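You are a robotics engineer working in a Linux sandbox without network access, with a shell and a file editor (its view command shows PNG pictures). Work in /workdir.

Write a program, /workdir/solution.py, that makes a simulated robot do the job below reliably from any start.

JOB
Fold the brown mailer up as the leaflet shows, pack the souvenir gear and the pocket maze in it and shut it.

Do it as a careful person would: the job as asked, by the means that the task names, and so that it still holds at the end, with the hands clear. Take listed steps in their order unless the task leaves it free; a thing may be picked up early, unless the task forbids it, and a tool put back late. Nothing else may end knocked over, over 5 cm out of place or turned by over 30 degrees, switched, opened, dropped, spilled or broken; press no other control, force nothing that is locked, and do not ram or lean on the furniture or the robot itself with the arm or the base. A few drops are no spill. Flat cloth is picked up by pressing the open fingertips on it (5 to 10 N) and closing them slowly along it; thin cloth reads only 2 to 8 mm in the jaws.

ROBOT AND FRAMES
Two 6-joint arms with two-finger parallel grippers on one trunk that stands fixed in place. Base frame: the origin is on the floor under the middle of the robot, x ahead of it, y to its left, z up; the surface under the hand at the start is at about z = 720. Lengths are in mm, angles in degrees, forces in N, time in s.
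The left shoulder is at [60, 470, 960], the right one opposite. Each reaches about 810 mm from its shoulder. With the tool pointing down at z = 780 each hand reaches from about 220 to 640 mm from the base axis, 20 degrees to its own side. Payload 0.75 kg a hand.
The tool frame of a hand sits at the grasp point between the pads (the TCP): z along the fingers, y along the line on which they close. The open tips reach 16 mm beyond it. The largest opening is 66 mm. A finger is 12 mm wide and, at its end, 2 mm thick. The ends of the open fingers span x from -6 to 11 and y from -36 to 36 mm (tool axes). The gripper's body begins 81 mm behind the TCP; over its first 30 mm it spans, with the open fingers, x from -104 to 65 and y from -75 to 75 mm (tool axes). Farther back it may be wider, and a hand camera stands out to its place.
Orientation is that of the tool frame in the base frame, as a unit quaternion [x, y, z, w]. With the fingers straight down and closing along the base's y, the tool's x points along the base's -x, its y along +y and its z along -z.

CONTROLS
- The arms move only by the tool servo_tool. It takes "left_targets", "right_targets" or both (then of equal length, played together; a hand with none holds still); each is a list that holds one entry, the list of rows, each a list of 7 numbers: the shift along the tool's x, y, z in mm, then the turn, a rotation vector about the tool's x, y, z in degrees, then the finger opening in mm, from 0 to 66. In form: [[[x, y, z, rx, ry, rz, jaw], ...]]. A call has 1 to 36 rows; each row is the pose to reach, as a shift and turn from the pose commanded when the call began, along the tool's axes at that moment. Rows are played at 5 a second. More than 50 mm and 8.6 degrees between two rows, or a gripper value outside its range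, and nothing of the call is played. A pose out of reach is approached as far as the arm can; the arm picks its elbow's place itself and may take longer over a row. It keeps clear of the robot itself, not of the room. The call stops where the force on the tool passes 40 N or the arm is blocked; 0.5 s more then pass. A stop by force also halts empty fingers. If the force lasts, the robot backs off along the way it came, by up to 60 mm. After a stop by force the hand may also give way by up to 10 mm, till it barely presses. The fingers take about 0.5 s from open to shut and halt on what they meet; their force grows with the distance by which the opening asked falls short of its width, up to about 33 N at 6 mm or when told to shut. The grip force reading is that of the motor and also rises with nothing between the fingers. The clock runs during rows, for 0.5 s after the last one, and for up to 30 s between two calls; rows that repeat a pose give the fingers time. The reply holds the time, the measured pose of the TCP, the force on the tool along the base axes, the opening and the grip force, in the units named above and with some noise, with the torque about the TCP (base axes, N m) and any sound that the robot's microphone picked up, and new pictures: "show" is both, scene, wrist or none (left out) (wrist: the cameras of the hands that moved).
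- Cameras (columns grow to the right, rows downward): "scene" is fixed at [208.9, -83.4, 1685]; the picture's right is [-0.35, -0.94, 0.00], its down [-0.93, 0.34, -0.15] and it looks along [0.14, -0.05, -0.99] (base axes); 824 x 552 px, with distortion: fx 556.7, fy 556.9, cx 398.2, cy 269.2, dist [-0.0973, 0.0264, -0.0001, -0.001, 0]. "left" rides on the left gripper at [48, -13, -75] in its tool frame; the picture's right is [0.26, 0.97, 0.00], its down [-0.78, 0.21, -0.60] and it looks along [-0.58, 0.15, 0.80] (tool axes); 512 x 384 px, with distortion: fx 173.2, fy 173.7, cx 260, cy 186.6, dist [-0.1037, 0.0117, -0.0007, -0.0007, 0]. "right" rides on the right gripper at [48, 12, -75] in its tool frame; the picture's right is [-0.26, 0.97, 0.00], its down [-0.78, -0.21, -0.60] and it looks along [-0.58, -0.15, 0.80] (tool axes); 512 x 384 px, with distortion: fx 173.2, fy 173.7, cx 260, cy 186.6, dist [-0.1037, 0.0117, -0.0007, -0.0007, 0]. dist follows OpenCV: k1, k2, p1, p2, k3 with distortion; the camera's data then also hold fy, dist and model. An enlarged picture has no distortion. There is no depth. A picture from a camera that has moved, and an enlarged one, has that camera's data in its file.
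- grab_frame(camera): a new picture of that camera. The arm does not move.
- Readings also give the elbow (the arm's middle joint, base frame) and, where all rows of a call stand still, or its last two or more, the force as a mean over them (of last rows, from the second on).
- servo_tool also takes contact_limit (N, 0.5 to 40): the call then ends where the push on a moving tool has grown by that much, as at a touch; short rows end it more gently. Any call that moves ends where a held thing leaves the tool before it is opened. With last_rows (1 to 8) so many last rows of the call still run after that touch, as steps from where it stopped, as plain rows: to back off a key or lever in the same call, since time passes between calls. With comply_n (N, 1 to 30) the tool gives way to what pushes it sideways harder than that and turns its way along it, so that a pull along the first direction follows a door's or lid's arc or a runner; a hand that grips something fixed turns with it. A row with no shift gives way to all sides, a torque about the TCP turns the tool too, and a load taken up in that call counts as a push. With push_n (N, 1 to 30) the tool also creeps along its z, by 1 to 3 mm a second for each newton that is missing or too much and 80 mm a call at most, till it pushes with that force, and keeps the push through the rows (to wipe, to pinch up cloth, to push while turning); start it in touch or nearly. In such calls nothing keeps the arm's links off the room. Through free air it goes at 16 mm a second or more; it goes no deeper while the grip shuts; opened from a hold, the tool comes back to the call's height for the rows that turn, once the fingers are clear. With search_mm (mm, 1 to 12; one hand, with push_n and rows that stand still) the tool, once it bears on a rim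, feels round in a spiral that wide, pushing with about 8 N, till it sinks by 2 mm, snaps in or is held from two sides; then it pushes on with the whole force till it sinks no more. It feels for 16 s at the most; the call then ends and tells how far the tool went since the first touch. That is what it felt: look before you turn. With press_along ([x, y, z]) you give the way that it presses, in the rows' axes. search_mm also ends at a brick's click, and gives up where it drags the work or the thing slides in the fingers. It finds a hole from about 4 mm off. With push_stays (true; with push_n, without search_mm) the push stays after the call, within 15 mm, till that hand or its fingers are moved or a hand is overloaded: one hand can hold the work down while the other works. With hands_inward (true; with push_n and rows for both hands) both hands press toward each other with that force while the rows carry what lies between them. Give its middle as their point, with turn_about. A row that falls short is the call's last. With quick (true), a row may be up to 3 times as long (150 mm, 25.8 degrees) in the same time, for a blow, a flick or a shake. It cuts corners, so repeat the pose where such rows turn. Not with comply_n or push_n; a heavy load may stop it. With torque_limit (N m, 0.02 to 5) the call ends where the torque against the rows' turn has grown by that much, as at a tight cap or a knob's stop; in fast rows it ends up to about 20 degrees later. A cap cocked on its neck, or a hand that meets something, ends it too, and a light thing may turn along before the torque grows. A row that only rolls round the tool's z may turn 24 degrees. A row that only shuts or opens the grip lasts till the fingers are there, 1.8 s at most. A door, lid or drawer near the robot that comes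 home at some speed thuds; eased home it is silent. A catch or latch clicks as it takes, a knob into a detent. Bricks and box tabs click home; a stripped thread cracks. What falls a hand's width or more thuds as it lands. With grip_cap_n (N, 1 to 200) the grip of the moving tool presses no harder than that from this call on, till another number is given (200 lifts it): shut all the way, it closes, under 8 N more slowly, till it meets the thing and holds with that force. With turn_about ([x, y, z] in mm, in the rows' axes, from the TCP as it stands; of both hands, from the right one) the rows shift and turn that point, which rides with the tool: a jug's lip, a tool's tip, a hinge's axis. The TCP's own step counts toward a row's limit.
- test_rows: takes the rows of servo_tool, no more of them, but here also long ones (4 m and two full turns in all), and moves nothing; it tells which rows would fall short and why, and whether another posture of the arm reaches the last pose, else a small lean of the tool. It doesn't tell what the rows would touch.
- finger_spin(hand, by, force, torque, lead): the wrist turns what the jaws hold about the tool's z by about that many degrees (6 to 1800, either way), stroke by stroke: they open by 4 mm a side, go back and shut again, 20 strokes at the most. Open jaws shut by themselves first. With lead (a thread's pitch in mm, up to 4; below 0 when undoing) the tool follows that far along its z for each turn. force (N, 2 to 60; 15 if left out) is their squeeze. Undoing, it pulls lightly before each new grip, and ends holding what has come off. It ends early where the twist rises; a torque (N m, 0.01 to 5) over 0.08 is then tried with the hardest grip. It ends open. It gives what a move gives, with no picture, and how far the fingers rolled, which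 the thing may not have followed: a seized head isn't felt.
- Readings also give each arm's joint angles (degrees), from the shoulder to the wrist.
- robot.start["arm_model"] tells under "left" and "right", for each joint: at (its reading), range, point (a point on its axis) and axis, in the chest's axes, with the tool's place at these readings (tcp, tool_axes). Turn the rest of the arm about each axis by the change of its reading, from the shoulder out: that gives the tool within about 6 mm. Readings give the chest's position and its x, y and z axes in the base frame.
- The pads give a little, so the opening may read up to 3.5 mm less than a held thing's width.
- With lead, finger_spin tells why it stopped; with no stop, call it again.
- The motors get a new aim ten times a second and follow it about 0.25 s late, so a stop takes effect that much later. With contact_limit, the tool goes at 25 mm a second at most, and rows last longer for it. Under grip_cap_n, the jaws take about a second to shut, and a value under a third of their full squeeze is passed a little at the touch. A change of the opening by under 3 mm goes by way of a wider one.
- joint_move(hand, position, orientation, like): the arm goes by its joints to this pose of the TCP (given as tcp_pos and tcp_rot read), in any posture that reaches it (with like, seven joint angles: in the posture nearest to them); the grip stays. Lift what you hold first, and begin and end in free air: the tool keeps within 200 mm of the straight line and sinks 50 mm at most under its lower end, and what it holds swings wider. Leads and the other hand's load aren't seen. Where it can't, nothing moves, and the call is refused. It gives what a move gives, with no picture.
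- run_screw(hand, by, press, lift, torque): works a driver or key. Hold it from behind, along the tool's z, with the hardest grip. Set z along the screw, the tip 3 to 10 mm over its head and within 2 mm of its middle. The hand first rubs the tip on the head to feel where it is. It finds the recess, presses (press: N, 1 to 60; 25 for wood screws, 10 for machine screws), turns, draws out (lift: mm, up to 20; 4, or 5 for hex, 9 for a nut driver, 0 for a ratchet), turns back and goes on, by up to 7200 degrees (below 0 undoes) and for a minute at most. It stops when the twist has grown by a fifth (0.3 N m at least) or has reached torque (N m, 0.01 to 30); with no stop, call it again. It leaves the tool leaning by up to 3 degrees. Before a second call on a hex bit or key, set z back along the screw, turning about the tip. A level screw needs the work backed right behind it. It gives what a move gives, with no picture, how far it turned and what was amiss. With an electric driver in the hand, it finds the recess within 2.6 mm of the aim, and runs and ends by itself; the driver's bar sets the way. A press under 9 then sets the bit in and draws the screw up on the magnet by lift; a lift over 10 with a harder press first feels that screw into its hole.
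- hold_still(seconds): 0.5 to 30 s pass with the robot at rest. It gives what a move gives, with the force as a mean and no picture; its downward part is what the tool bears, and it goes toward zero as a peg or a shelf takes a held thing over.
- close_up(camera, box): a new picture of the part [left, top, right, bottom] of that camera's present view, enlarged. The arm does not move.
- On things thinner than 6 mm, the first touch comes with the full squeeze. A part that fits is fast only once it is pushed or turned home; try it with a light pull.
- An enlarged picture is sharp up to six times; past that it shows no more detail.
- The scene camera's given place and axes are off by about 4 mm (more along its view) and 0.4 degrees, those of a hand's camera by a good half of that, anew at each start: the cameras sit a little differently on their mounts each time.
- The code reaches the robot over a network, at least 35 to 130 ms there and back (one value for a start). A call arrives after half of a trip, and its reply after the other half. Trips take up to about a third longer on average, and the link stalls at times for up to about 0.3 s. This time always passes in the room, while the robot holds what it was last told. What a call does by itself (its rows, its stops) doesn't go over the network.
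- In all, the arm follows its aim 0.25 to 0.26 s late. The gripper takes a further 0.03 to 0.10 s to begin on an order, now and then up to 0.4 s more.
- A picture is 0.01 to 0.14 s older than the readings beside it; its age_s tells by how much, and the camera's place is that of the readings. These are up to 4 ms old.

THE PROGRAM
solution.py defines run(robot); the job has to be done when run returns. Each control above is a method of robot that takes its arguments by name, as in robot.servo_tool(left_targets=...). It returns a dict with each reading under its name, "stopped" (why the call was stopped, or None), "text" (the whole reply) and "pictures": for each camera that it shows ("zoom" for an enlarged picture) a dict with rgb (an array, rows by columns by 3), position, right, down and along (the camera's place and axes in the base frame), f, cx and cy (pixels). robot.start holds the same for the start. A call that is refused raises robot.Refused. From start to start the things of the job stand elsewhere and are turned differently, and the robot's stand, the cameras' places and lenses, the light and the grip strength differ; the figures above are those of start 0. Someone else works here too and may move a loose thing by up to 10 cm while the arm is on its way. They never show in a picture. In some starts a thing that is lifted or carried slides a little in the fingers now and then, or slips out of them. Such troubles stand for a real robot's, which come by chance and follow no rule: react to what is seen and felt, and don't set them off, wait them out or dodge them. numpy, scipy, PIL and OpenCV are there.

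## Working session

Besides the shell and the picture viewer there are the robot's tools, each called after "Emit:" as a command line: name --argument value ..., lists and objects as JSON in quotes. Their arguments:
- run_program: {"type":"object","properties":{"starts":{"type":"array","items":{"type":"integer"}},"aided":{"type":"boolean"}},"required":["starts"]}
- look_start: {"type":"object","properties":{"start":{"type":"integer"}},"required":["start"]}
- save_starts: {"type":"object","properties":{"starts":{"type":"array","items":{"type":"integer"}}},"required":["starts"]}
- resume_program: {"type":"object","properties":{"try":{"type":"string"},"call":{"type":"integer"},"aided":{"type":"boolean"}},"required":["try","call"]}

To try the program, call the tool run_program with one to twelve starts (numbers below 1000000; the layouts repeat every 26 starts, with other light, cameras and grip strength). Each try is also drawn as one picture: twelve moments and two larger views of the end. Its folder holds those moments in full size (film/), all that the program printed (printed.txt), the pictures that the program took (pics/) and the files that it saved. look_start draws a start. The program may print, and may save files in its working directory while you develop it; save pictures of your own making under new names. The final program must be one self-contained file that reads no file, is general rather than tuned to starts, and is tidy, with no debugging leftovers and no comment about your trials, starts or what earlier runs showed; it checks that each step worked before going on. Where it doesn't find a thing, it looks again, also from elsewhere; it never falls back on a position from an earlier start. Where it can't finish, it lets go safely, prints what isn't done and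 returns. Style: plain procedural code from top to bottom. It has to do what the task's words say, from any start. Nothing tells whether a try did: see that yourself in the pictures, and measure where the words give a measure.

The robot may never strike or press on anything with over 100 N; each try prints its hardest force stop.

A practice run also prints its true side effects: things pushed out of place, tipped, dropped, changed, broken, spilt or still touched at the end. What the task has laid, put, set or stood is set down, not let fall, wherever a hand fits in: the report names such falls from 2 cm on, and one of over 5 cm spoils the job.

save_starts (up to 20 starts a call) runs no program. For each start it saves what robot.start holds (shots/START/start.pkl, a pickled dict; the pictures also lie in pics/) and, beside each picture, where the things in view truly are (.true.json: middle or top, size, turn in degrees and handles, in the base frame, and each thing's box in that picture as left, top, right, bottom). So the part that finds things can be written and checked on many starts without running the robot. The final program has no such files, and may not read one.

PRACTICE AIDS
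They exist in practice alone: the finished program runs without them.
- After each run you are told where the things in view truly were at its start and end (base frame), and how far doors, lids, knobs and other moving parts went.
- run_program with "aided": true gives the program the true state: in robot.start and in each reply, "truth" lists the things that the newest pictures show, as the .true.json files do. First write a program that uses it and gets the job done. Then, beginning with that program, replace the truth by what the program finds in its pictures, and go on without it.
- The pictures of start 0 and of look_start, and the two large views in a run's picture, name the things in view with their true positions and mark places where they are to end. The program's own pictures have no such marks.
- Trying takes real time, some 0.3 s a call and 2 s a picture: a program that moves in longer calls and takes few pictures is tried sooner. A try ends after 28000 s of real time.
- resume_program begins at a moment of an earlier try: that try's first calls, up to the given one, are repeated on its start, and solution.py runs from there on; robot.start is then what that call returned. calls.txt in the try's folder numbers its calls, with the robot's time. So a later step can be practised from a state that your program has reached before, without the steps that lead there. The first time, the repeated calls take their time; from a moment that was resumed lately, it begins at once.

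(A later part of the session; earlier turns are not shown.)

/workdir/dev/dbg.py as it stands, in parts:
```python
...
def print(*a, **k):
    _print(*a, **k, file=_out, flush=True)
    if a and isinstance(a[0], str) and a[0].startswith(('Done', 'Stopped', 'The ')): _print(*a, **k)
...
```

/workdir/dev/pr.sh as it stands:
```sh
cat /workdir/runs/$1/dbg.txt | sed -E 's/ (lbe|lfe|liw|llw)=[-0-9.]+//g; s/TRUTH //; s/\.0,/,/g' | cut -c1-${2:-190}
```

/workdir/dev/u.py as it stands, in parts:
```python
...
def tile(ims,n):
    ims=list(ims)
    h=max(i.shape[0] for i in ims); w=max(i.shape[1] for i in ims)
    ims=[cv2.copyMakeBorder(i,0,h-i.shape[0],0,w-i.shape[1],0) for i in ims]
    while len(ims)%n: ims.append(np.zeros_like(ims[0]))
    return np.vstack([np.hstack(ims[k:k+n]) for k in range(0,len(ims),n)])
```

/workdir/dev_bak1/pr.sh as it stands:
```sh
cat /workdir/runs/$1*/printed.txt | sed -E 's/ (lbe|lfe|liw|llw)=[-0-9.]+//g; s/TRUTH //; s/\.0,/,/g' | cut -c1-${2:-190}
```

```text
truly, parts that move: brown mailer right inner wall turns from 90 (shut) to 0 (open) degrees: 0 at the start, -0.2 to 109.7 on the way, 86.2 at the end; brown mailer right front ear turns from 90 (shut) to 0 (open) degrees: -0 at the start, -14.1 to 144.4 on the way, 89.4 at the end; brown mailer right wall top turns from 90 (shut) to 0 (open) degrees: 0 at the start, -0.6 to 94.2 on the way, 93 at the end; brown mailer right outer wall turns from 90 (shut) to 0 (open) degrees: -0 at the start, -0.2 to 90.5 on the way, 89.5 at the end; brown mailer left outer wall turns from 90 (shut) to 0 (open) degrees: -0 at the start, -0.2 to 90.5 on the way, 89.6 at the end; brown mailer left wall top turns from 90 (shut) to 0 (open) degrees: 0 at the start, -1.5 to 94.6 on the way, 94.2 at the end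; brown mailer left front ear turns from 90 (shut) to 0 (open) degrees: -0 at the start, -14.1 to 138.6 on the way, 89.4 at the end; brown mailer left back ear turns from 90 (shut) to 0 (open) degrees: 0 at the start, -16.5 to 137.3 on the way, 89.5 at the end
Done.

start 5: the program ran to its end; ended at 430 s after 210 calls; force stops 0; side effects: mailer right front ear is still touched; picture: runs/064_start5/film.png
truly, at the start (base frame, mm): brown mailer middle [289.0, 23.0, 721.0], turned -113.0 degrees; souvenir gear middle [323.0, -282.0, 728.0], turned 63.0 degrees; brown mailer inside top [293.0, 21.0, 723.0], turned -113.0 degrees; pocket maze middle [437.0, -141.0, 731.0], turned 165.0 degrees; brown mailer back wall middle [365.0, -9.0, 721.0], turned to -0.0 degrees (shut 90.0, open 0.0); brown mailer right lid wing middle [402.0, -131.0, 721.0], turned to -0.0 degrees (shut 90.0, open 0.0); brown mailer left back ear middle [405.0, 91.0, 721.0], turned to 0.0 degrees (shut 90.0, open 0.0); brown mailer left outer wall middle [334.0, 132.0, 721.0], turned to -0.0 degrees (shut 90.0, open 0.0); brown mailer lid middle [439.0, -40.0, 721.0], turned to -0.0 degrees (shut 90.0, open 0.0); brown mailer left wall top middle [347.0, 162.0, 721.0], turned to -0.0 degrees (shut 90.0, open 0.0); brown mailer left lid wing middle [477.0, 51.0, 721.0], turned to 0.0 degrees (shut 90.0, open 0.0); brown mailer right back ear middle [322.0, -108.0, 721.0], turned to 0.0 degrees (shut 90.0, open 0.0); brown mailer front wall middle [214.0, 54.0, 721.0], turned to -0.0 degrees (shut 90.0, open 0.0); brown mailer left front ear middle [256.0, 153.0, 721.0], turned to -0.0 degrees (shut 90.0, open 0.0); brown mailer left inner wall middle [359.0,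 192.0, 721.0], turned to -0.0 degrees (shut 90.0, open 0.0); brown mailer right inner wall middle [219.0, -146.0, 722.0], turned to -0.0 degrees (shut 90.0, open 0.0)
truly, at the end (base frame, mm): brown mailer middle [189.0, 84.0, 723.0], turned -97.0 degrees; souvenir gear middle [522.0, -74.0, 728.0], turned 19.0 degrees; brown mailer inside top [191.0, 83.0, 727.0], turned -97.0 degrees; pocket maze middle [491.0, -134.0, 728.0], turned -157.0 degrees; brown mailer left lid wing middle [335.0, 159.0, 818.0], turned to 15.1 degrees (shut 90.0, open 0.0); brown mailer left back ear middle [270.0, 180.0, 772.0], turned to 0.4 degrees (shut 90.0, open 0.0); brown mailer left inner wall middle [210.0, 265.0, 736.0], turned to -0.0 degrees (shut 90.0, open 0.0); brown mailer left wall top middle [206.0, 233.0, 734.0], turned to 0.5 degrees (shut 90.0, open 0.0); brown mailer left outer wall middle [202.0, 201.0, 732.0], turned to -0.1 degrees (shut 90.0, open 0.0); brown mailer lid middle [327.0, 62.0, 806.0], turned to 0.7 degrees (shut 90.0, open 0.0); brown mailer tuck flap middle [392.0, 52.0, 846.0], turned to 0.3 degrees (shut 90.0, open 0.0); brown mailer back wall middle [259.0, 73.0, 765.0], turned to -0.3 degrees (shut 90.0, open 0.0); brown mailer right lid wing middle [316.0, -36.0, 800.0], turned to 0.0 degrees (shut 90.0, open 0.0); brown mailer left front ear middle [133.0, 202.0, 689.0], turned to 0.1 degrees (shut 90.0, open 0.0); brown mailer right back ear middle [245.0, -34.0, 757.0], turned to 0.1 degrees (shut 90.0, open 0.0); brown mailer right inner wall middle [167.0, -98.0, 712.0], turned to -0.0 degrees (shut 90.0, open 0.0)
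truly, parts that move: brown mailer back wall turns from 90 (shut) to 0 (open) degrees: -0 at the start, -0.3 to -0 on the way, -0.3 at the end; brown mailer right lid wing turns from 90 (shut) to 0 (open) degrees: -0 at the start, -0 to -0 on the way, 0 at the end; brown mailer left back ear turns from 90 (shut) to 0 (open) degrees: 0 at the start, 0 to 0.4 on the way, 0.4 at the end; brown mailer left outer wall turns from 90 (shut) to 0 (open) degrees: -0 at the start, -0.1 to 0.1 on the way, -0.1 at the end; brown mailer lid turns from 90 (shut) to 0 (open) degrees: -0 at the start, -0 to 0.7 on the way, 0.7 at the end; brown mailer left wall top turns from 90 (shut) to 0 (open) degrees: -0 at the start, -0 to 0.5 on the way, 0.5 at the end; brown mailer left lid wing turns from 90 (shut) to 0 (open) degrees: 0 at the start, 0 to 36.6 on the way, 15.1 at the end; brown mailer right back ear turns from 90 (shut) to 0 (open) degrees: 0 at the start, 0 to 0.1 on the way, 0.1 at the end
Stopped: the mailer was not made out. Not done: fold the mailer; pack the gear and the maze; shut the mailer

start 9: the program ran to its end; ended at 1242 s after 607 calls; force stops 0; side effects: none; picture: runs/064_start9/film.png
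truly, at the start (base frame, mm): brown mailer middle [362.0, 40.0, 721.0], turned -124.0 degrees; souvenir gear middle [364.0, -175.0, 728.0], turned -82.0 degrees; brown mailer inside top [365.0, 38.0, 723.0], turned -124.0 degrees; pocket maze middle [524.0, -168.0, 730.0], turned 47.0 degrees; brown mailer right lid wing middle [441.0, -133.0, 721.0], turned to 0.0 degrees (shut 90.0, open 0.0); brown mailer right back ear middle [368.0, -95.0, 721.0], turned to 0.0 degrees (shut 90.0, open 0.0); brown mailer right wall top middle [277.0, -85.0, 722.0], turned to -0.0 degrees (shut 90.0, open 0.0); brown mailer right inner wall middle [259.0, -111.0, 722.0], turned to -0.0 degrees (shut 90.0, open 0.0); brown mailer right outer wall middle [296.0, -58.0, 722.0], turned to 0.0 degrees (shut 90.0, open 0.0); brown mailer lid middle [496.0, -52.0, 721.0], turned to -0.0 degrees (shut 90.0, open 0.0); brown mailer back wall middle [430.0, -6.0, 722.0], turned to 0.0 degrees (shut 90.0, open 0.0); brown mailer tuck flap middle [560.0, -95.0, 721.0], turned to -0.0 degrees (shut 90.0, open 0.0); brown mailer front wall middle [295.0, 86.0, 721.0], turned to 0.0 degrees (shut 90.0, open 0.0); brown mailer left front ear middle [356.0, 174.0, 721.0], turned to -0.0 degrees (shut 90.0, open 0.0); brown mailer right front ear middle [235.0, -4.0, 721.0], turned to 0.0 degrees (shut 90.0, open 0.0); brown mailer left outer wall middle [429.0, 137.0, 722.0], turned to -0.0 degrees (shut 90.0, open 0.0)
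truly, at the end (base frame, mm): brown mailer left wall top middle [340.0, 130.0, 781.0], turned to 82.4 degrees (shut 90.0, open 0.0); brown mailer left outer wall middle [340.0, 133.0, 751.0], turned to 89.6 degrees (shut 90.0, open 0.0); brown mailer left front ear middle [310.0, 130.0, 750.0], turned to 89.4 degrees (shut 90.0, open 0.0); brown mailer left inner wall middle [340.0, 126.0, 752.0], turned to 96.8 degrees (shut 90.0, open 0.0); brown mailer right wall top middle [337.0, -41.0, 781.0], turned to 83.6 degrees (shut 90.0, open 0.0); brown mailer lid middle [339.0, 44.0, 778.0], turned to 91.2 degrees (shut 90.0, open 0.0); purple plug middle [400.0, 518.0, 728.0], turned -90.0 degrees; brown mailer right outer wall middle [336.0, -44.0, 751.0], turned to 89.6 degrees (shut 90.0, open 0.0); brown mailer front wall middle [285.0, 46.0, 751.0], turned to 88.4 degrees (shut 90.0, open 0.0); brown mailer tuck flap middle [288.0, 46.0, 750.0], turned to 88.3 degrees (shut 90.0, open 0.0); brown mailer right inner wall middle [337.0, -37.0, 752.0], turned to 95.7 degrees (shut 90.0, open 0.0); brown mailer right lid wing middle [338.0, -33.0, 757.0], turned to 89.0 degrees (shut 90.0, open 0.0); brown mailer back wall middle [390.0, 43.0, 751.0], turned to 91.3 degrees (shut 90.0, open 0.0); purple lead middle [293.0, 555.0, 723.0]; purple plug middle [400.0, 592.0, 728.0], turned -90.0 degrees
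truly, parts that move: brown mailer right lid wing turns from 90 (shut) to 0 (open) degrees: 0 at the start, -2 to 149.6 on the way, 89 at the end; brown mailer right back ear turns from 90 (shut) to 0 (open) degrees: 0 at the start, -19.9 to 138.4 on the way, 89.5 at the end; brown mailer right wall top turns from 90 (shut) to 0 (open) degrees: -0 at the start, -0 to 89.5 on the way, 83.6 at the end; brown mailer right inner wall turns from 90 (shut) to 0 (open) degrees: -0 at the start, -0.1 to 108.9 on the way, 95.7 at the end; brown mailer right outer wall turns from 90 (shut) to 0 (open) degrees: 0 at the start, -0.2 to 90.5 on the way, 89.6 at the end; brown mailer lid turns from 90 (shut) to 0 (open) degrees: -0 at the start, -3.4 to 91.3 on the way, 91.2 at the end; brown mailer back wall turns from 90 (shut) to 0 (open) degrees: 0 at the start, -0.1 to 143.5 on the way, 91.3 at the end; brown mailer tuck flap turns from 90 (shut) to 0 (open) degrees: -0 at the start, -0 to 123.2 on the way, 88.3 at the end
Done.

start 16: the program ran to its end; ended at 1325 s after 674 calls; force stops 0; side effects: none; picture: runs/064_start16/film.png
truly, at the start (base frame, mm): brown mailer middle [320.0, 151.0, 721.0], turned -67.0 degrees; souvenir gear middle [257.0, -81.0, 728.0], turned 141.0 degrees; brown mailer inside top [323.0, 153.0, 723.0], turned -67.0 degrees; pocket maze middle [543.0, -23.0, 728.0], turned -137.0 degrees; brown mailer right inner wall middle [393.0, -17.0, 721.0], turned to 0.0 degrees (shut 90.0, open 0.0); brown mailer right wall top middle [380.0, 13.0, 721.0], turned to 0.0 degrees (shut 90.0, open 0.0); brown mailer right front ear middle [289.0, 20.0, 721.0], turned to -0.0 degrees (shut 90.0, open 0.0); brown mailer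 right outer wall middle [367.0, 43.0, 721.0], turned to -0.0 degrees (shut 90.0, open 0.0); brown mailer right back ear middle [437.0, 84.0, 721.0], turned to 0.0 degrees (shut 90.0, open 0.0); brown mailer left back ear middle [351.0, 282.0, 721.0], turned to 0.0 degrees (shut 90.0, open 0.0); brown mailer back wall middle [395.0, 184.0, 721.0], turned to -0.0 degrees (shut 90.0, open 0.0); brown mailer left outer wall middle [273.0, 259.0, 721.0], turned to -0.0 degrees (shut 90.0, open 0.0); brown mailer front wall middle [245.0, 118.0, 721.0], turned to 0.0 degrees (shut 90.0, open 0.0); brown mailer left wall top middle [260.0, 289.0, 721.0], turned to 0.0 degrees (shut 90.0, open 0.0); brown mailer left lid wing middle [430.0, 306.0, 721.0], turned to 0.0 degrees (shut 90.0, open 0.0); brown mailer lid middle [469.0, 216.0, 721.0], turned to -0.0 degrees (shut 90.0, open 0.0)
truly, at the end (base frame, mm): brown mailer middle [351.0, 50.0, 721.0], turned -94.0 degrees; pocket maze middle [345.0, 24.0, 731.0], turned -78.0 degrees; brown mailer left lid wing middle [353.0, 128.0, 792.0], turned to 88.1 degrees (shut 90.0, open 0.0); brown mailer left wall top middle [357.0, 135.0, 781.0], turned to 80.6 degrees (shut 90.0, open 0.0); brown mailer left outer wall middle [357.0, 139.0, 751.0], turned to 89.6 degrees (shut 90.0, open 0.0); brown mailer left inner wall middle [356.0, 132.0, 753.0], turned to 98.6 degrees (shut 90.0, open 0.0); brown mailer tuck flap middle [293.0, 54.0, 831.0], turned to 49.3 degrees (shut 90.0, open 0.0); brown mailer lid middle [360.0, 50.0, 809.0], turned to 54.9 degrees (shut 90.0, open 0.0); brown mailer front wall middle [299.0, 54.0, 751.0], turned to 91.3 degrees (shut 90.0, open 0.0); brown mailer right wall top middle [345.0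, -35.0, 781.0], turned to 80.6 degrees (shut 90.0, open 0.0); brown mailer right lid wing middle [342.0, -27.0, 792.0], turned to 88.1 degrees (shut 90.0, open 0.0); brown mailer right outer wall middle [344.0, -38.0, 751.0], turned to 89.6 degrees (shut 90.0, open 0.0)
truly, parts that move: brown mailer right inner wall turns from 90 (shut) to 0 (open) degrees: 0 at the start, 0 to 109.7 on the way, 98.6 at the end; brown mailer right wall top turns from 90 (shut) to 0 (open) degrees: 0 at the start, -0.1 to 82.6 on the way, 80.6 at the end; brown mailer right front ear turns from 90 (shut) to 0 (open) degrees: -0 at the start, -12.7 to 145.8 on the way, 89.5 at the end; brown mailer right outer wall turns from 90 (shut) to 0 (open) degrees: -0 at the start, -0.2 to 90.5 on the way, 89.6 at the end; brown mailer right back ear turns from 90 (shut) to 0 (open) degrees: 0 at the start, -19.6 to 136.2 on the way, 89.6 at the end; brown mailer left back ear turns from 90 (shut) to 0 (open) degrees: 0 at the start, -17.1 to 138.2 on the way, 89.5 at the end; brown mailer back wall turns from 90 (shut) to 0 (open) degrees: -0 at the start, -0.1 to 143.3 on the way, 90.9 at the end; brown mailer left outer wall turns from 90 (shut) to 0 (open) degrees: -0 at the start, -0.2 to 90.5 on the way, 89.6 at the end
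Stopped: the lid does not stay shut. Not done: shut the mailer

start 18: the program ran to its end; ended at 1185 s after 560 calls; force stops 0; side effects: none; picture: runs/064_start18/film.png
truly, at the start (base frame, mm): brown mailer middle [353.0, 89.0, 721.0], turned -81.0 degrees; souvenir gear middle [325.0, -117.0, 731.0], turned -112.0 degrees; brown mailer inside top [357.0, 90.0, 723.0], turned -81.0 degrees; pocket maze middle [518.0, -125.0, 728.0], turned -178.0 degrees; brown mailer left outer wall middle [335.0, 205.0, 721.0], turned to -0.0 degrees (shut 90.0, open 0.0); brown mailer left wall top middle [329.0, 238.0, 721.0], turned to 0.0 degrees (shut 90.0, open 0.0); brown mailer left back ear middle [416.0, 208.0, 721.0], turned to 0.0 degrees (shut 90.0, open 0.0); brown mailer left inner wall middle [324.0, 270.0, 721.0], turned to 0.0 degrees (shut 90.0, open 0.0); brown mailer left front ear middle [257.0, 183.0, 721.0], turned to -0.0 degrees (shut 90.0, open 0.0); brown mailer back wall middle [435.0, 102.0, 721.0], turned to -0.0 degrees (shut 90.0, open 0.0); brown mailer left lid wing middle [498.0, 212.0, 721.0], turned to 0.0 degrees (shut 90.0, open 0.0); brown mailer right inner wall middle [383.0, -92.0, 721.0], turned to 0.0 degrees (shut 90.0, open 0.0); brown mailer front wall middle [273.0, 76.0, 721.0], turned to 0.0 degrees (shut 90.0, open 0.0); brown mailer right wall top middle [377.0, -60.0, 721.0], turned to -0.0 degrees (shut 90.0, open 0.0); brown mailer lid middle [514.0, 115.0, 721.0], turned to -0.0 degrees (shut 90.0, open 0.0); brown mailer right front ear middle [291.0, -31.0, 721.0], turned to -0.0 degrees (shut 90.0, open 0.0)
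truly, at the end (base frame, mm): brown mailer left wall top middle [342.0, 137.0, 781.0], turned to 83.1 degrees (shut 90.0, open 0.0); brown mailer left outer wall middle [342.0, 140.0, 751.0], turned to 89.6 degrees (shut 90.0, open 0.0); brown mailer left inner wall middle [342.0, 133.0, 752.0], turned to 96.2 degrees (shut 90.0, open 0.0); brown mailer lid middle [346.0, 51.0, 778.0], turned to 91.3 degrees (shut 90.0, open 0.0); brown mailer right wall top middle [350.0, -34.0, 781.0], turned to 82.7 degrees (shut 90.0, open 0.0); brown mailer front wall middle [293.0, 49.0, 751.0], turned to 89.1 degrees (shut 90.0, open 0.0); brown mailer tuck flap middle [296.0, 49.0, 750.0], turned to 88.3 degrees (shut 90.0, open 0.0); brown mailer back wall middle [398.0, 54.0, 751.0], turned to 91.3 degrees (shut 90.0, open 0.0); brown mailer right outer wall middle [350.0, -37.0, 751.0], turned to 89.6 degrees (shut 90.0, open 0.0); brown mailer right inner wall middle [349.0, -30.0, 752.0], turned to 96.5 degrees (shut 90.0, open 0.0); purple plug middle [450.0, 568.0, 728.0], turned -90.0 degrees; purple lead middle [343.0, 605.0, 723.0]
truly, parts that move: brown mailer left outer wall turns from 90 (shut) to 0 (open) degrees: -0 at the start, -0.2 to 90.5 on the way, 89.6 at the end; brown mailer left wall top turns from 90 (shut) to 0 (open) degrees: 0 at the start, 0 to 91.4 on the way, 83.1 at the end; brown mailer left back ear turns from 90 (shut) to 0 (open) degrees: 0 at the start, -15.7 to 139.6 on the way, 89.5 at the end; brown mailer left inner wall turns from 90 (shut) to 0 (open) degrees: 0 at the start, 0 to 107.1 on the way, 96.2 at the end; brown mailer left front ear turns from 90 (shut) to 0 (open) degrees: -0 at the start, -13.1 to 138.9 on the way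, 89.4 at the end; brown mailer back wall turns from 90 (shut) to 0 (open) degrees: -0 at the start, -0.1 to 142.7 on the way, 91.3 at the end; brown mailer left lid wing turns from 90 (shut) to 0 (open) degrees: 0 at the start, 0 to 152.3 on the way, 89.4 at the end; brown mailer right inner wall turns from 90 (shut) to 0 (open) degrees: 0 at the start, -0.1 to 109.5 on the way, 96.5 at the end
Done.

start 21: the program ran to its end; ended at 1329 s after 651 calls; force stops 1, the hardest at 46 N; side effects: none; picture: runs/064_start21/film.png
truly, at the start (base frame, mm): brown mailer middle [323.0, 22.0, 721.0], turned -90.0 degrees; souvenir gear middle [393.0, -141.0, 730.0], turned 8.0 degrees; brown mailer inside top [327.0, 22.0, 723.0], turned -90.0 degrees; pocket maze middle [571.0, -43.0, 731.0], turned 176.0 degrees; brown mailer right inner wall middle [324.0, -161.0, 721.0], turned to -0.0 degrees (shut 90.0, open 0.0); brown mailer right wall top middle [324.0, -129.0, 721.0], turned to 0.0 degrees (shut 90.0, open 0.0); brown mailer right outer wall middle [324.0, -96.0, 721.0], turned to -0.0 degrees (shut 90.0, open 0.0); brown mailer right back ear middle [404.0, -85.0, 722.0], turned to 0.0 degrees (shut 90.0, open 0.0); brown mailer right lid wing middle [486.0, -75.0, 721.0], turned to 0.0 degrees (shut 90.0, open 0.0); brown mailer left outer wall middle [322.0, 140.0, 722.0], turned to -0.0 degrees (shut 90.0, open 0.0); brown mailer right front ear middle [243.0, -87.0, 721.0], turned to 0.0 degrees (shut 90.0, open 0.0); brown mailer left back ear middle [402.0, 131.0, 722.0], turned to 0.0 degrees (shut 90.0, open 0.0); brown mailer left wall top middle [321.0, 173.0, 722.0], turned to -0.0 degrees (shut 90.0, open 0.0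); brown mailer left inner wall middle [321.0, 205.0, 722.0], turned to -0.0 degrees (shut 90.0, open 0.0); brown mailer left front ear middle [241.0, 129.0, 721.0], turned to -0.0 degrees (shut 90.0, open 0.0); brown mailer back wall middle [405.0, 23.0, 722.0], turned to 0.0 degrees (shut 90.0, open 0.0)
truly, at the end (base frame, mm): brown mailer left wall top middle [304.0, 141.0, 781.0], turned to 82.6 degrees (shut 90.0, open 0.0); brown mailer left outer wall middle [304.0, 145.0, 751.0], turned to 89.6 degrees (shut 90.0, open 0.0); brown mailer left lid wing middle [307.0, 134.0, 757.0], turned to 89.0 degrees (shut 90.0, open 0.0); brown mailer left inner wall middle [305.0, 138.0, 752.0], turned to 96.7 degrees (shut 90.0, open 0.0); brown mailer left front ear middle [272.0, 136.0, 752.0], turned to 89.4 degrees (shut 90.0, open 0.0); brown mailer lid middle [318.0, 57.0, 778.0], turned to 91.2 degrees (shut 90.0, open 0.0); brown mailer back wall middle [369.0, 65.0, 751.0], turned to 91.3 degrees (shut 90.0, open 0.0); brown mailer right wall top middle [331.0, -27.0, 781.0], turned to 81.5 degrees (shut 90.0, open 0.0); brown mailer tuck flap middle [268.0, 50.0, 750.0], turned to 88.1 degrees (shut 90.0, open 0.0); brown mailer front wall middle [262.0, 49.0, 750.0], turned to 82.8 degrees (shut 90.0, open 0.0); brown mailer right front ear middle [298.0, -32.0, 752.0], turned to 89.4 degrees (shut 90.0, open 0.0); brown mailer right outer wall middle [331.0, -30.0, 751.0], turned to 89.6 degrees (shut 90.0, open 0.0); brown mailer right inner wall middle [330.0, -23.0, 753.0], turned to 97.7 degrees (shut 90.0, open 0.0)
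truly, parts that move: brown mailer right inner wall turns from 90 (shut) to 0 (open) degrees: -0 at the start, -0.1 to 109.1 on the way, 97.7 at the end; brown mailer right wall top turns from 90 (shut) to 0 (open) degrees: 0 at the start, 0 to 84.7 on the way, 81.5 at the end; brown mailer right outer wall turns from 90 (shut) to 0 (open) degrees: -0 at the start, -0.2 to 90.5 on the way, 89.6 at the end; brown mailer right back ear turns from 90 (shut) to 0 (open) degrees: 0 at the start, -18.2 to 138.6 on the way, 89.5 at the end; brown mailer right lid wing turns from 90 (shut) to 0 (open) degrees: 0 at the start, -0.7 to 151.9 on the way, 89 at the end; brown mailer left outer wall turns from 90 (shut) to 0 (open) degrees: -0 at the start, -0.2 to 90.5 on the way, 89.6 at the end; brown mailer right front ear turns from 90 (shut) to 0 (open) degrees: 0 at the start, -16.7 to 139.6 on the way, 89.4 at the end; brown mailer left back ear turns from 90 (shut) to 0 (open) degrees: 0 at the start, -15.6 to 138.1 on the way, 89.5 at the end
Done.

start 22: the program ran to its end; ended at 199 s after 96 calls; force stops 0; side effects: none; picture: runs/064_start22/film.png
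truly, at the start (base frame, mm): brown mailer middle [360.0, 27.0, 721.0], turned -127.0 degrees; souvenir gear middle [337.0, -220.0, 728.0], turned -133.0 degrees; brown mailer inside top [363.0, 25.0, 723.0], turned -127.0 degrees; pocket maze middle [448.0, -142.0, 731.0], turned -96.0 degrees; brown mailer right lid wing middle [431.0, -150.0, 721.0], turned to -0.0 degrees (shut 90.0, open 0.0); brown mailer right back ear middle [360.0, -108.0, 721.0], turned to 0.0 degrees (shut 90.0, open 0.0); brown mailer lid middle [490.0, -71.0, 721.0], turned to -0.0 degrees (shut 90.0, open 0.0); brown mailer tuck flap middle [551.0, -117.0, 721.0], turned to 0.0 degrees (shut 90.0, open 0.0); brown mailer front wall middle [295.0, 76.0, 722.0], turned to -0.0 degrees (shut 90.0, open 0.0); brown mailer back wall middle [426.0, -22.0, 721.0], turned to -0.0 degrees (shut 90.0, open 0.0); brown mailer left front ear middle [360.0, 162.0, 722.0], turned to -0.0 degrees (shut 90.0, open 0.0); brown mailer right wall top middle [269.0, -94.0, 721.0], turned to -0.0 degrees (shut 90.0, open 0.0); brown mailer right inner wall middle [250.0, -120.0, 722.0], turned to -0.0 degrees (shut 90.0, open 0.0); brown mailer right outer wall middle [289.0, -68.0, 721.0], turned to 0.0 degrees (shut 90.0, open 0.0); brown mailer left outer wall middle [431.0, 121.0, 721.0], turned to -0.0 degrees (shut 90.0, open 0.0); brown mailer left wall top middle [450.0, 148.0, 722.0], turned to -0.0 degrees (shut 90.0, open 0.0)
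truly, at the end (base frame, mm): brown mailer middle [360.0, 27.0, 721.0], turned -127.0 degrees; souvenir gear middle [337.0, -220.0, 728.0], turned -133.0 degrees; brown mailer inside top [363.0, 25.0, 723.0], turned -127.0 degrees; pocket maze middle [448.0, -142.0, 731.0], turned -96.0 degrees; brown mailer left front ear middle [360.0, 162.0, 722.0], turned to -0.0 degrees (shut 90.0, open 0.0); purple plug middle [400.0, 468.0, 728.0], turned -90.0 degrees; brown mailer right lid wing middle [431.0, -150.0, 721.0], turned to -0.0 degrees (shut 90.0, open 0.0); brown mailer right inner wall middle [250.0, -120.0, 722.0], turned to -0.0 degrees (shut 90.0, open 0.0); brown mailer left inner wall middle [470.0, 173.0, 722.0], turned to -0.0 degrees (shut 90.0, open 0.0); brown mailer right back ear middle [360.0, -108.0, 721.0], turned to 0.0 degrees (shut 90.0, open 0.0); brown mailer left wall top middle [450.0, 148.0, 722.0], turned to -0.0 degrees (shut 90.0, open 0.0); purple lead middle [293.0, 505.0, 723.0]; brown mailer left outer wall middle [431.0, 121.0, 721.0], turned to -0.0 degrees (shut 90.0, open 0.0); brown mailer right wall top middle [269.0, -94.0, 721.0], turned to -0.0 degrees (shut 90.0, open 0.0); brown mailer front wall middle [295.0, 76.0, 722.0], turned to -0.0 degrees (shut 90.0, open 0.0); brown mailer right outer wall middle [289.0, -68.0, 721.0], turned to 0.0 degrees (shut 90.0, open 0.0)
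truly, parts that move: brown mailer right lid wing turns from 90 (shut) to 0 (open) degrees: -0 at the start, -0 to -0 on the way, -0 at the end; brown mailer right back ear turns from 90 (shut) to 0 (open) degrees: 0 at the start, 0 to 0 on the way, 0 at the end; brown mailer lid turns from 90 (shut) to 0 (open) degrees: -0 at the start, -0 to -0 on the way, -0 at the end; brown mailer tuck flap turns from 90 (shut) to 0 (open) degrees: 0 at the start, 0 to 0 on the way, 0 at the end; brown mailer front wall turns from 90 (shut) to 0 (open) degrees: -0 at the start, -0 to -0 on the way, -0 at the end; brown mailer back wall turns from 90 (shut) to 0 (open) degrees: -0 at the start, -0 to -0 on the way, -0 at the end; brown mailer left front ear turns from 90 (shut) to 0 (open) degrees: -0 at the start, -0 to -0 on the way, -0 at the end; brown mailer right wall top turns from 90 (shut) to 0 (open) degrees: -0 at the start, -0 to -0 on the way, -0 at the end
Stopped: the flat mailer was not found. Not done: fold the mailer; pack the gear and the maze; shut the mailer

start 25: the program ran to its end; ended at 1161 s after 569 calls; force stops 0; side effects: none; picture: runs/064_start25/film.png
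truly, at the start (base frame, mm): brown mailer middle [336.0, 153.0, 721.0], turned -106.0 degrees; souvenir gear middle [371.0, -122.0, 728.0], turned -50.0 degrees; brown mailer inside top [340.0, 152.0, 723.0], turned -106.0 degrees; pocket maze middle [258.0, -39.0, 731.0], turned 12.0 degrees; brown mailer right inner wall middle [285.0, -23.0, 721.0], turned to 0.0 degrees (shut 90.0, open 0.0); brown mailer right wall top middle [294.0, 8.0, 721.0], turned to -0.0 degrees (shut 90.0, open 0.0); brown mailer right back ear middle [383.0, 27.0, 721.0], turned to -0.0 degrees (shut 90.0, open 0.0); brown mailer right outer wall middle [303.0, 40.0, 721.0], turned to -0.0 degrees (shut 90.0, open 0.0); brown mailer left outer wall middle [369.0, 266.0, 721.0], turned to 0.0 degrees (shut 90.0, open 0.0); brown mailer right lid wing middle [465.0, 13.0, 721.0], turned to 0.0 degrees (shut 90.0, open 0.0); brown mailer left back ear middle [443.0, 234.0, 721.0], turned to 0.0 degrees (shut 90.0, open 0.0); brown mailer back wall middle [415.0, 130.0, 721.0], turned to -0.0 degrees (shut 90.0, open 0.0); brown mailer left wall top middle [378.0, 298.0, 721.0], turned to 0.0 degrees (shut 90.0, open 0.0); brown mailer left front ear middle [288.0, 279.0, 721.0], turned to -0.0 degrees (shut 90.0, open 0.0); brown mailer front wall middle [257.0, 176.0, 721.0], turned to 0.0 degrees (shut 90.0, open 0.0); brown mailer left inner wall middle [387.0, 329.0, 721.0], turned to 0.0 degrees (shut 90.0, open 0.0)
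truly, at the end (base frame, mm): brown mailer left wall top middle [341.0, 129.0, 781.0], turned to 83.2 degrees (shut 90.0, open 0.0); brown mailer left outer wall middle [341.0, 133.0, 751.0], turned to 89.6 degrees (shut 90.0, open 0.0); brown mailer left front ear middle [311.0, 129.0, 750.0], turned to 89.4 degrees (shut 90.0, open 0.0); brown mailer left inner wall middle [341.0, 125.0, 752.0], turned to 96.1 degrees (shut 90.0, open 0.0); brown mailer right wall top middle [340.0, -41.0, 781.0], turned to 83.4 degrees (shut 90.0, open 0.0); brown mailer lid middle [341.0, 44.0, 778.0], turned to 91.3 degrees (shut 90.0, open 0.0); brown mailer right outer wall middle [340.0, -44.0, 751.0], turned to 89.6 degrees (shut 90.0, open 0.0); brown mailer front wall middle [287.0, 44.0, 751.0], turned to 88.2 degrees (shut 90.0, open 0.0); brown mailer tuck flap middle [291.0, 44.0, 750.0], turned to 88.3 degrees (shut 90.0, open 0.0); brown mailer right inner wall middle [340.0, -37.0, 752.0], turned to 95.9 degrees (shut 90.0, open 0.0); brown mailer back wall middle [393.0, 44.0, 751.0], turned to 91.3 degrees (shut 90.0, open 0.0); purple plug middle [400.0, 568.0, 728.0], turned -90.0 degrees; mailer leaflet middle [738.0, 184.0, 853.0], turned -95.0 degrees
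truly, parts that move: brown mailer right inner wall turns from 90 (shut) to 0 (open) degrees: 0 at the start, 0 to 107.4 on the way, 95.9 at the end; brown mailer right wall top turns from 90 (shut) to 0 (open) degrees: -0 at the start, -0.1 to 92 on the way, 83.4 at the end; brown mailer right back ear turns from 90 (shut) to 0 (open) degrees: -0 at the start, -19 to 141 on the way, 89.6 at the end; brown mailer right outer wall turns from 90 (shut) to 0 (open) degrees: -0 at the start, -0.2 to 90.5 on the way, 89.6 at the end; brown mailer left outer wall turns from 90 (shut) to 0 (open) degrees: 0 at the start, -0.2 to 90.5 on the way, 89.6 at the end; brown mailer right lid wing turns from 90 (shut) to 0 (open) degrees: 0 at the start, -3.4 to 149.2 on the way, 89 at the end; brown mailer left back ear turns from 90 (shut) to 0 (open) degrees: 0 at the start, -16.2 to 138.1 on the way, 89.5 at the end; brown mailer back wall turns from 90 (shut) to 0 (open) degrees: -0 at the start, -0.1 to 143 on the way, 91.3 at the end
Done.

start 6: the program ran to its end; ended at 150 s after 90 calls; force stops 0; side effects: none; picture: runs/064_start6/film.png
truly, at the start (base frame, mm): brown mailer middle [307.0, -39.0, 721.0], turned -83.0 degrees; souvenir gear middle [231.0, -217.0, 728.0], turned 16.0 degrees; brown mailer inside top [311.0, -39.0, 723.0], turned -83.0 degrees; pocket maze middle [491.0, -206.0, 728.0], turned 146.0 degrees; brown mailer left lid wing middle [456.0, 80.0, 721.0], turned to 0.0 degrees (shut 90.0, open 0.0); brown mailer left back ear middle [373.0, 78.0, 721.0], turned to 0.0 degrees (shut 90.0, open 0.0); brown mailer back wall middle [388.0, -29.0, 721.0], turned to -0.0 degrees (shut 90.0, open 0.0); brown mailer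 lid middle [468.0, -18.0, 721.0], turned to -0.0 degrees (shut 90.0, open 0.0); brown mailer left outer wall middle [292.0, 78.0, 721.0], turned to -0.0 degrees (shut 90.0, open 0.0); brown mailer left wall top middle [287.0, 110.0, 721.0], turned to 0.0 degrees (shut 90.0, open 0.0); brown mailer tuck flap middle [544.0, -8.0, 721.0], turned to -0.0 degrees (shut 90.0, open 0.0); brown mailer left inner wall middle [283.0, 142.0, 721.0], turned to 0.0 degrees (shut 90.0, open 0.0); brown mailer right lid wing middle [481.0, -116.0, 721.0], turned to 0.0 degrees (shut 90.0, open 0.0); brown mailer right back ear middle [401.0, -136.0, 721.0], turned to 0.0 degrees (shut 90.0, open 0.0); mailer leaflet middle [690.0, 35.0, 853.0], turned -83.0 degrees; brown mailer left front ear middle [213.0, 57.0, 721.0], turned to -0.0 degrees (shut 90.0, open 0.0)
truly, at the end (base frame, mm): brown mailer middle [296.0, 104.0, 721.0], turned -90.0 degrees; souvenir gear middle [231.0, -217.0, 728.0], turned 16.0 degrees; brown mailer inside top [300.0, 104.0, 723.0], turned -90.0 degrees; pocket maze middle [488.0, -128.0, 728.0], turned 154.0 degrees; brown mailer left inner wall middle [295.0, 287.0, 722.0], turned to -0.0 degrees (shut 90.0, open 0.0); brown mailer left wall top middle [295.0, 254.0, 722.0], turned to 0.8 degrees (shut 90.0, open 0.0); brown mailer left outer wall middle [295.0, 222.0, 722.0], turned to 0.0 degrees (shut 90.0, open 0.0); brown mailer left back ear middle [376.0, 212.0, 722.0], turned to 0.0 degrees (shut 90.0, open 0.0); brown mailer left front ear middle [215.0, 211.0, 722.0], turned to 0.0 degrees (shut 90.0, open 0.0); purple plug middle [350.0, 468.0, 728.0], turned -90.0 degrees; brown mailer left lid wing middle [458.0, 203.0, 722.0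], turned to 0.0 degrees (shut 90.0, open 0.0); brown mailer back wall middle [378.0, 104.0, 721.0], turned to 0.0 degrees (shut 90.0, open 0.0); purple lead middle [243.0, 505.0, 723.0]; brown mailer right inner wall middle [297.0, -80.0, 722.0], turned to -0.0 degrees (shut 90.0, open 0.0); brown mailer front wall middle [214.0, 103.0, 722.0], turned to 0.2 degrees (shut 90.0, open 0.0); purple plug middle [350.0, 542.0, 728.0], turned -90.0 degrees
truly, parts that move: brown mailer left lid wing turns from 90 (shut) to 0 (open) degrees: 0 at the start, 0 to 0 on the way, 0 at the end; brown mailer left back ear turns from 90 (shut) to 0 (open) degrees: 0 at the start, 0 to 0 on the way, 0 at the end; brown mailer back wall turns from 90 (shut) to 0 (open) degrees: -0 at the start, -0 to -0 on the way, 0 at the end; brown mailer lid turns from 90 (shut) to 0 (open) degrees: -0 at the start, -0 to -0 on the way, 0 at the end; brown mailer left outer wall turns from 90 (shut) to 0 (open) degrees: -0 at the start, -0.1 to -0 on the way, 0 at the end; brown mailer left wall top turns from 90 (shut) to 0 (open) degrees: 0 at the start, 0 to 0.8 on the way, 0.8 at the end; brown mailer tuck flap turns from 90 (shut) to 0 (open) degrees: -0 at the start, -0 to -0 on the way, -0 at the end; brown mailer left inner wall turns from 90 (shut) to 0 (open) degrees: 0 at the start, 0 to 0 on the way, -0 at the end
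Stopped: the souvenir gear could not be moved. Not done: fold the mailer; pack the gear and the maze; shut the mailer

start 8: the program ran to its end; ended at 1293 s after 623 calls; force stops 0; side effects: none; picture: runs/064_start8/film.png
truly, at the start (base frame, mm): brown mailer middle [320.0, 51.0, 721.0], turned -80.0 degrees; souvenir gear middle [447.0, -124.0, 728.0], turned 79.0 degrees; brown mailer inside top [324.0, 51.0, 723.0], turned -80.0 degrees; pocket maze middle [601.0, -73.0, 728.0], turned 18.0 degrees; brown mailer right inner wall middle [351.0, -130.0, 721.0], turned to 0.0 degrees (shut 90.0, open 0.0); brown mailer right wall top middle [345.0, -98.0, 721.0], turned to 0.0 degrees (shut 90.0, open 0.0); brown mailer right outer wall middle [340.0, -66.0, 721.0], turned to -0.0 degrees (shut 90.0, open 0.0); brown mailer right back ear middle [418.0, -42.0, 721.0], turned to 0.0 degrees (shut 90.0, open 0.0); brown mailer right front ear middle [259.0, -69.0, 721.0], turned to -0.0 degrees (shut 90.0, open 0.0); brown mailer right lid wing middle [497.0, -19.0, 721.0], turned to 0.0 degrees (shut 90.0, open 0.0); brown mailer left outer wall middle [301.0, 167.0, 721.0], turned to -0.0 degrees (shut 90.0, open 0.0); brown mailer back wall middle [401.0, 64.0, 721.0], turned to -0.0 degrees (shut 90.0, open 0.0); brown mailer left back ear middle [382.0, 171.0, 721.0], turned to 0.0 degrees (shut 90.0, open 0.0); brown mailer left wall top middle [295.0, 200.0, 721.0], turned to 0.0 degrees (shut 90.0, open 0.0); brown mailer front wall middle [240.0, 37.0, 721.0], turned to -0.0 degrees (shut 90.0, open 0.0); brown mailer left front ear middle [223.0, 144.0, 721.0], turned to -0.0 degrees (shut 90.0, open 0.0)
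truly, at the end (base frame, mm): brown mailer left wall top middle [314.0, 135.0, 781.0], turned to 82.6 degrees (shut 90.0, open 0.0); brown mailer left outer wall middle [314.0, 139.0, 751.0], turned to 89.6 degrees (shut 90.0, open 0.0); brown mailer left lid wing middle [317.0, 128.0, 757.0], turned to 89.0 degrees (shut 90.0, open 0.0); brown mailer left inner wall middle [315.0, 132.0, 752.0], turned to 96.7 degrees (shut 90.0, open 0.0); brown mailer lid middle [328.0, 51.0, 778.0], turned to 91.3 degrees (shut 90.0, open 0.0); brown mailer right wall top middle [341.0, -33.0, 781.0], turned to 82.9 degrees (shut 90.0, open 0.0); brown mailer back wall middle [379.0, 59.0, 751.0], turned to 91.3 degrees (shut 90.0, open 0.0); brown mailer right outer wall middle [342.0, -36.0, 751.0], turned to 89.6 degrees (shut 90.0, open 0.0); brown mailer tuck flap middle [278.0, 44.0, 750.0], turned to 88.3 degrees (shut 90.0, open 0.0); brown mailer front wall middle [275.0, 43.0, 751.0], turned to 89.0 degrees (shut 90.0, open 0.0); brown mailer right inner wall middle [340.0, -29.0, 752.0], turned to 96.3 degrees (shut 90.0, open 0.0)
truly, parts that move: brown mailer right inner wall turns from 90 (shut) to 0 (open) degrees: 0 at the start, -0.3 to 109 on the way, 96.3 at the end; brown mailer right wall top turns from 90 (shut) to 0 (open) degrees: 0 at the start, 0 to 89.5 on the way, 82.9 at the end; brown mailer right outer wall turns from 90 (shut) to 0 (open) degrees: -0 at the start, -0.2 to 90.5 on the way, 89.6 at the end; brown mailer right back ear turns from 90 (shut) to 0 (open) degrees: 0 at the start, -19.6 to 138.1 on the way, 89.5 at the end; brown mailer right front ear turns from 90 (shut) to 0 (open) degrees: -0 at the start, -13.8 to 143.9 on the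 way, 89.6 at the end; brown mailer right lid wing turns from 90 (shut) to 0 (open) degrees: 0 at the start, -2 to 148.5 on the way, 89 at the end; brown mailer left outer wall turns from 90 (shut) to 0 (open) degrees: -0 at the start, -0.2 to 90.5 on the way, 89.6 at the end; brown mailer back wall turns from 90 (shut) to 0 (open) degrees: -0 at the start, -0.1 to 143.3 on the way, 91.3 at the end
Done.
```

```bash
cd /workdir/dev; for s in 1 6 22; do echo == $s; sh pr.sh 064_start$s 170 | head -24; done
```

```text
== 1
0.95 0.98 0.89 1.0 0.91 0.99 0.89 0.98 0.97 0.96 0.96 1.0 calib 1.23678208382588 [-1.1 -0.1  0.2  3.  -0.1 -1.1  2.3  1.6 -1.   0.2 -0.1 -0.1 -0.6 -0.1 -0.1  2.1  0.4  0.
found souvenir gear [457.3 -70.8] None
found pocket maze [568.1  39.4] None
pick souvenir gear right [ 2.3  4.1 -8.8] [457.3 -70.8] [459.3 -68.1] [458, -71, 728.0]
gripped j54.0 g32.5 F[ 3.  -7.3  3. ] [388, 223, 721.0] -64.0 0 
carried souvenir gear [523.7 -68.3]
pick pocket maze right [ 5.2  5.3 -6.7] [568.1  39.4] [570.2  42.8] [569, 41, 728.0]
pick pocket maze right [ 5.2  5.3 -6.7] [570.2  42.8] [570.9  43.3] [569, 41, 728.0]
pick pocket maze right [ 5.2  5.3 -6.7] [570.9  43.3] [570.2  43.2] [569, 41, 728.0]
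pick pocket maze right [ 5.2  5.3 -6.7] [570.2  43.2] [570.5  43.2] [569, 41, 728.0]
pick pocket maze right [ 5.2  5.3 -6.7] [570.5  43.2] [570.7  43.2] [569, 41, 728.0]
pick pocket maze right [ 5.2  5.3 -6.7] [570.7  43.2] [570.8  43.1] [569, 41, 728.0]
pick pocket maze right [ 5.2  5.3 -6.7] [570.8  43.1] [570.6  43.3] [569, 41, 728.0]
pick pocket maze right [ 5.2  5.3 -6.7] [570.6  43.3] [570.3  43. ] [569, 41, 728.0]
Stopped: the pocket maze could not be moved. Not done: fold the mailer; pack the gear and the maze; shut the mailer
end [388, 223, 721.0] -64.0 0 
 None None None 
MARK end call 68 t 115.8
== 6
1.0 0.95 0.81 0.99 0.92 1.0 0.72 0.75 0.84 0.89 0.86 0.96 calib 1.19873901963193 [-2.3 -0.1 -0.3  5.9  0.8  0.7  0.5 -0.6  1.1 -0.1  0.1  0.1 -0.   0.2  0.2 -0.5 -1.   3.
found souvenir gear [ 234.7 -221.2] (270, -130, 880)
found pocket maze [ 493.7 -215.4] None
  fit left 0.95 [296.9 100.9] -89.4 moved [ 9.1 -0.1] 
survey [296, 104, 721.0] -90.0 0 
pick pocket maze right [ 1.2  0.7 -9.9] [ 493.7 -215.4] [ 493.3 -208.8] [491, -206, 728.0]
gripped j54.0 g32.9 F[ 3.4 -6.5  2.8] [296, 104, 721.0] -90.0 0 
carried pocket maze [ 490.5 -129.9]
pick souvenir gear right [ 1.6  2.3 -9.6] [ 234.7 -221.2] [ 234.2 -218. ] [231, -217, 728.0]
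TEXT 69 ["right hand out of reach, approached as far as the arm can: row 2 (row 2: the arm would meet the robot's body; short by 3.0 mm and 1.0 degrees)"]
pick souvenir gear right [ 1.6  2.3 -9.6] [ 234.2 -218. ] [ 233.9 -218.1] [231, -217, 728.0]
pick souvenir gear right [ 1.6  2.3 -9.6] [ 233.9 -218.1] [ 233.8 -218.5] [231, -217, 728.0]
pick souvenir gear right [ 1.6  2.3 -9.6] [ 233.8 -218.5] [ 233.9 -218.1] [231, -217, 728.0]
pick souvenir gear right [ 1.6  2.3 -9.6] [ 233.9 -218.1] [ 233.7 -218. ] [231, -217, 728.0]
pick souvenir gear right [ 1.6  2.3 -9.6] [ 233.7 -218. ] [ 234.  -218.1] [231, -217, 728.0]
pick souvenir gear right [ 1.6  2.3 -9.6] [ 234.  -218.1] [ 234.1 -218.4] [231, -217, 728.0]
pick souvenir gear right [ 1.6  2.3 -9.6] [ 234.1 -218.4] [ 234.2 -218.1] [231, -217, 728.0]
Stopped: the souvenir gear could not be moved. Not done: fold the mailer; pack the gear and the maze; shut the mailer
end [296, 104, 721.0] -90.0 0 
 None None None 
MARK end call 90 t 150.3
== 22
0.17 0.18 0.14 0.16 0.15 0.19 0.19 0.18 0.16 0.15 0.14 0.15 0.15 0.24 0.19 0.2 0.14 0.26 0.17 0.2 0.17 0.15 0.12 0.15 0.23 0.22 0.4 0.27 0.16 0.32 0.74 0.87 0.99 0.86 0.8
end [360, 27, 721.0] -127.0 0 
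 None None None 
MARK end call 96 t 198.9
```

```bash
cd /workdir/dev; sh pr.sh 064_start5 150 | head -50 | grep -v "^detour"; python3 - <<'EOF'
import cv2,glob
from u import *
r='/workdir/runs/064_start22/pics/'
f=sorted(glob.glob(r+'*scene.png')); print(f)
r5=sorted(glob.glob('/workdir/runs/064_start5/film/*.png')); print(len(r5))
ims=[cv2.imread(f[1]),cv2.imread(sorted(glob.glob('/workdir/runs/064_start5/pics/*scene.png'))[-1])]
cv2.imwrite('/workdir/pics/a.png',tile(ims,2))
EOF
```

```text
0.44 0.85 0.41 detour left [5, 23, 18, 25] 25
0.96 0.16 detour left [19, 20] 20
0.28 0.25 0.74 0.57 detour right [5, 22, 18, 25] 25
0.98 0.47 detour right [19, 20] 20
0.36 0.16 detour left [16, 22] 22
0.31 detour left [19, 22] 22
0.21 detour left [-17, -1, -6, 4] 4
0.24 0.18 detour left [-3, 2] 2
0.09 0.25 detour right [16, 22] 22
0.44 detour right [17, 22] 22
0.38 detour right [-19, -1, -5, 4] 4
0.31 0.15 detour right [-3, 2] 2
0.19 0.78 0.64 0.83 detour left [24, 25] 25
0.99 0.21 0.82 0.88 0.74 0.99 detour right [23, 25] 25
0.87 0.54 0.36 calib 2.906763748583111 [  0.3  -0.3   0.1  -0.4   0.4  -3.5  -0.7  -0.6   4.8   0.2  -0.    0.1  -0.9   0.1  -0.3   4.6  -0.2  -0.2  -
found souvenir gear [ 321.3 -284.1] (420, -130, 870)
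found pocket maze [ 441.6 -142.5] (270, -130, 880)
  fit left 0.94 [299.8 105.5] -94.0 moved [4.5 2.8] 
survey [300, 105, 722.0] -94.0 0 
pick pocket maze right [ 1.1  0.9 -9.9] [ 441.6 -142.5] None [491, -5, 731.0]
found pocket maze [493.4  -3.1] (360, -30, 900)
pick pocket maze right [ 3.6  3.9 -8.5] [493.4  -3.1] [491.3  -2.3] [491, -5, 731.0]
gripped j52.9 g31.1 F[ 9.2 -7.9  3.8] [300, 105, 722.0] -94.0 0 
carried pocket maze [ 491.6 -130.2]
pick souvenir gear right [ 0.3  4.1 -9.1] [ 321.3 -284.1] [ 324.1 -276.3] [323, -282, 728.0]
gripped j53.2 g30.9 F[ 2.4 -4.3  4.6] [300, 105, 722.0] -94.0 0 
carried souvenir gear [521.7 -70.9]
 [300, 105, 722.0] -94.0 0 
MARK laid out call 161 t 336.3
  fit left 0.97 [301.3 105.4] -94.0 moved [-0.   1.5] 
shut j57.3 g8.6 F[-0.4 -0.1 21.7] [301, 105, 722.0] -94.0 0 
rolled j46.7 g8.6 F[-11.2 -10.6  24.4] [301, 105, 722.0] -94.0 0
  fit left 0.93 [299.5 103.2] -95.3 moved [ 2.3 -1.6] lw=10.5
survey [301, 103, 722.0] -95.0 0
  fit left 0.97 [301.7 103.2] -95.5 moved [-0.2  2.2] 
TEXT 184 ["right hand out of reach, approached as far as the arm can: row 2 (row 2: the arm would meet the robot's body; short by 24.0 mm and 0.0 degr
TEXT 185 ["right hand out of reach, approached as far as the arm can: row 1 (row 1: the arm would meet the robot's body; short by 5.0 mm and 0.0 degre
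TEXT 186 ["right hand out of reach, approached as far as the arm can: row 1 (row 1: the arm would meet the robot's body; short by 43.0 mm and 5.0 degr
  fit left 0.09 0.07 0.27 0.21 [250.7  23. ] -74.2 moved [ 84.7 -43.1] b=56.3 lw=-0.1
  fit left 0.21 0.16 0.41 0.18 [188.2  81.3] -98.9 moved [  32.7 -110.9] b=35.7 lw=27.9
  fit left 0.05 0.09 0.27 0.13 [235.4 -35.2] -123.1 moved [144.2 -52.8] b=29.6 lw=10.5
Stopped: the mailer was not made out. Not done: fold the mailer; pack the gear and the maze; shut the mailer
end [189, 84, 723.0] -97.0 31
 None None None 
MARK end call 210 t 430.4
['/workdir/runs/064_start22/pics/000_scene.png', '/workdir/runs/064_start22/pics/003_scene.png', '/workdir/runs/064_start22/pics/041_scene.png', '/workdir/runs/064_start22/pics/078_scene.png', '/workdir/runs/064_start22/pics/119_scene.png']
12
```

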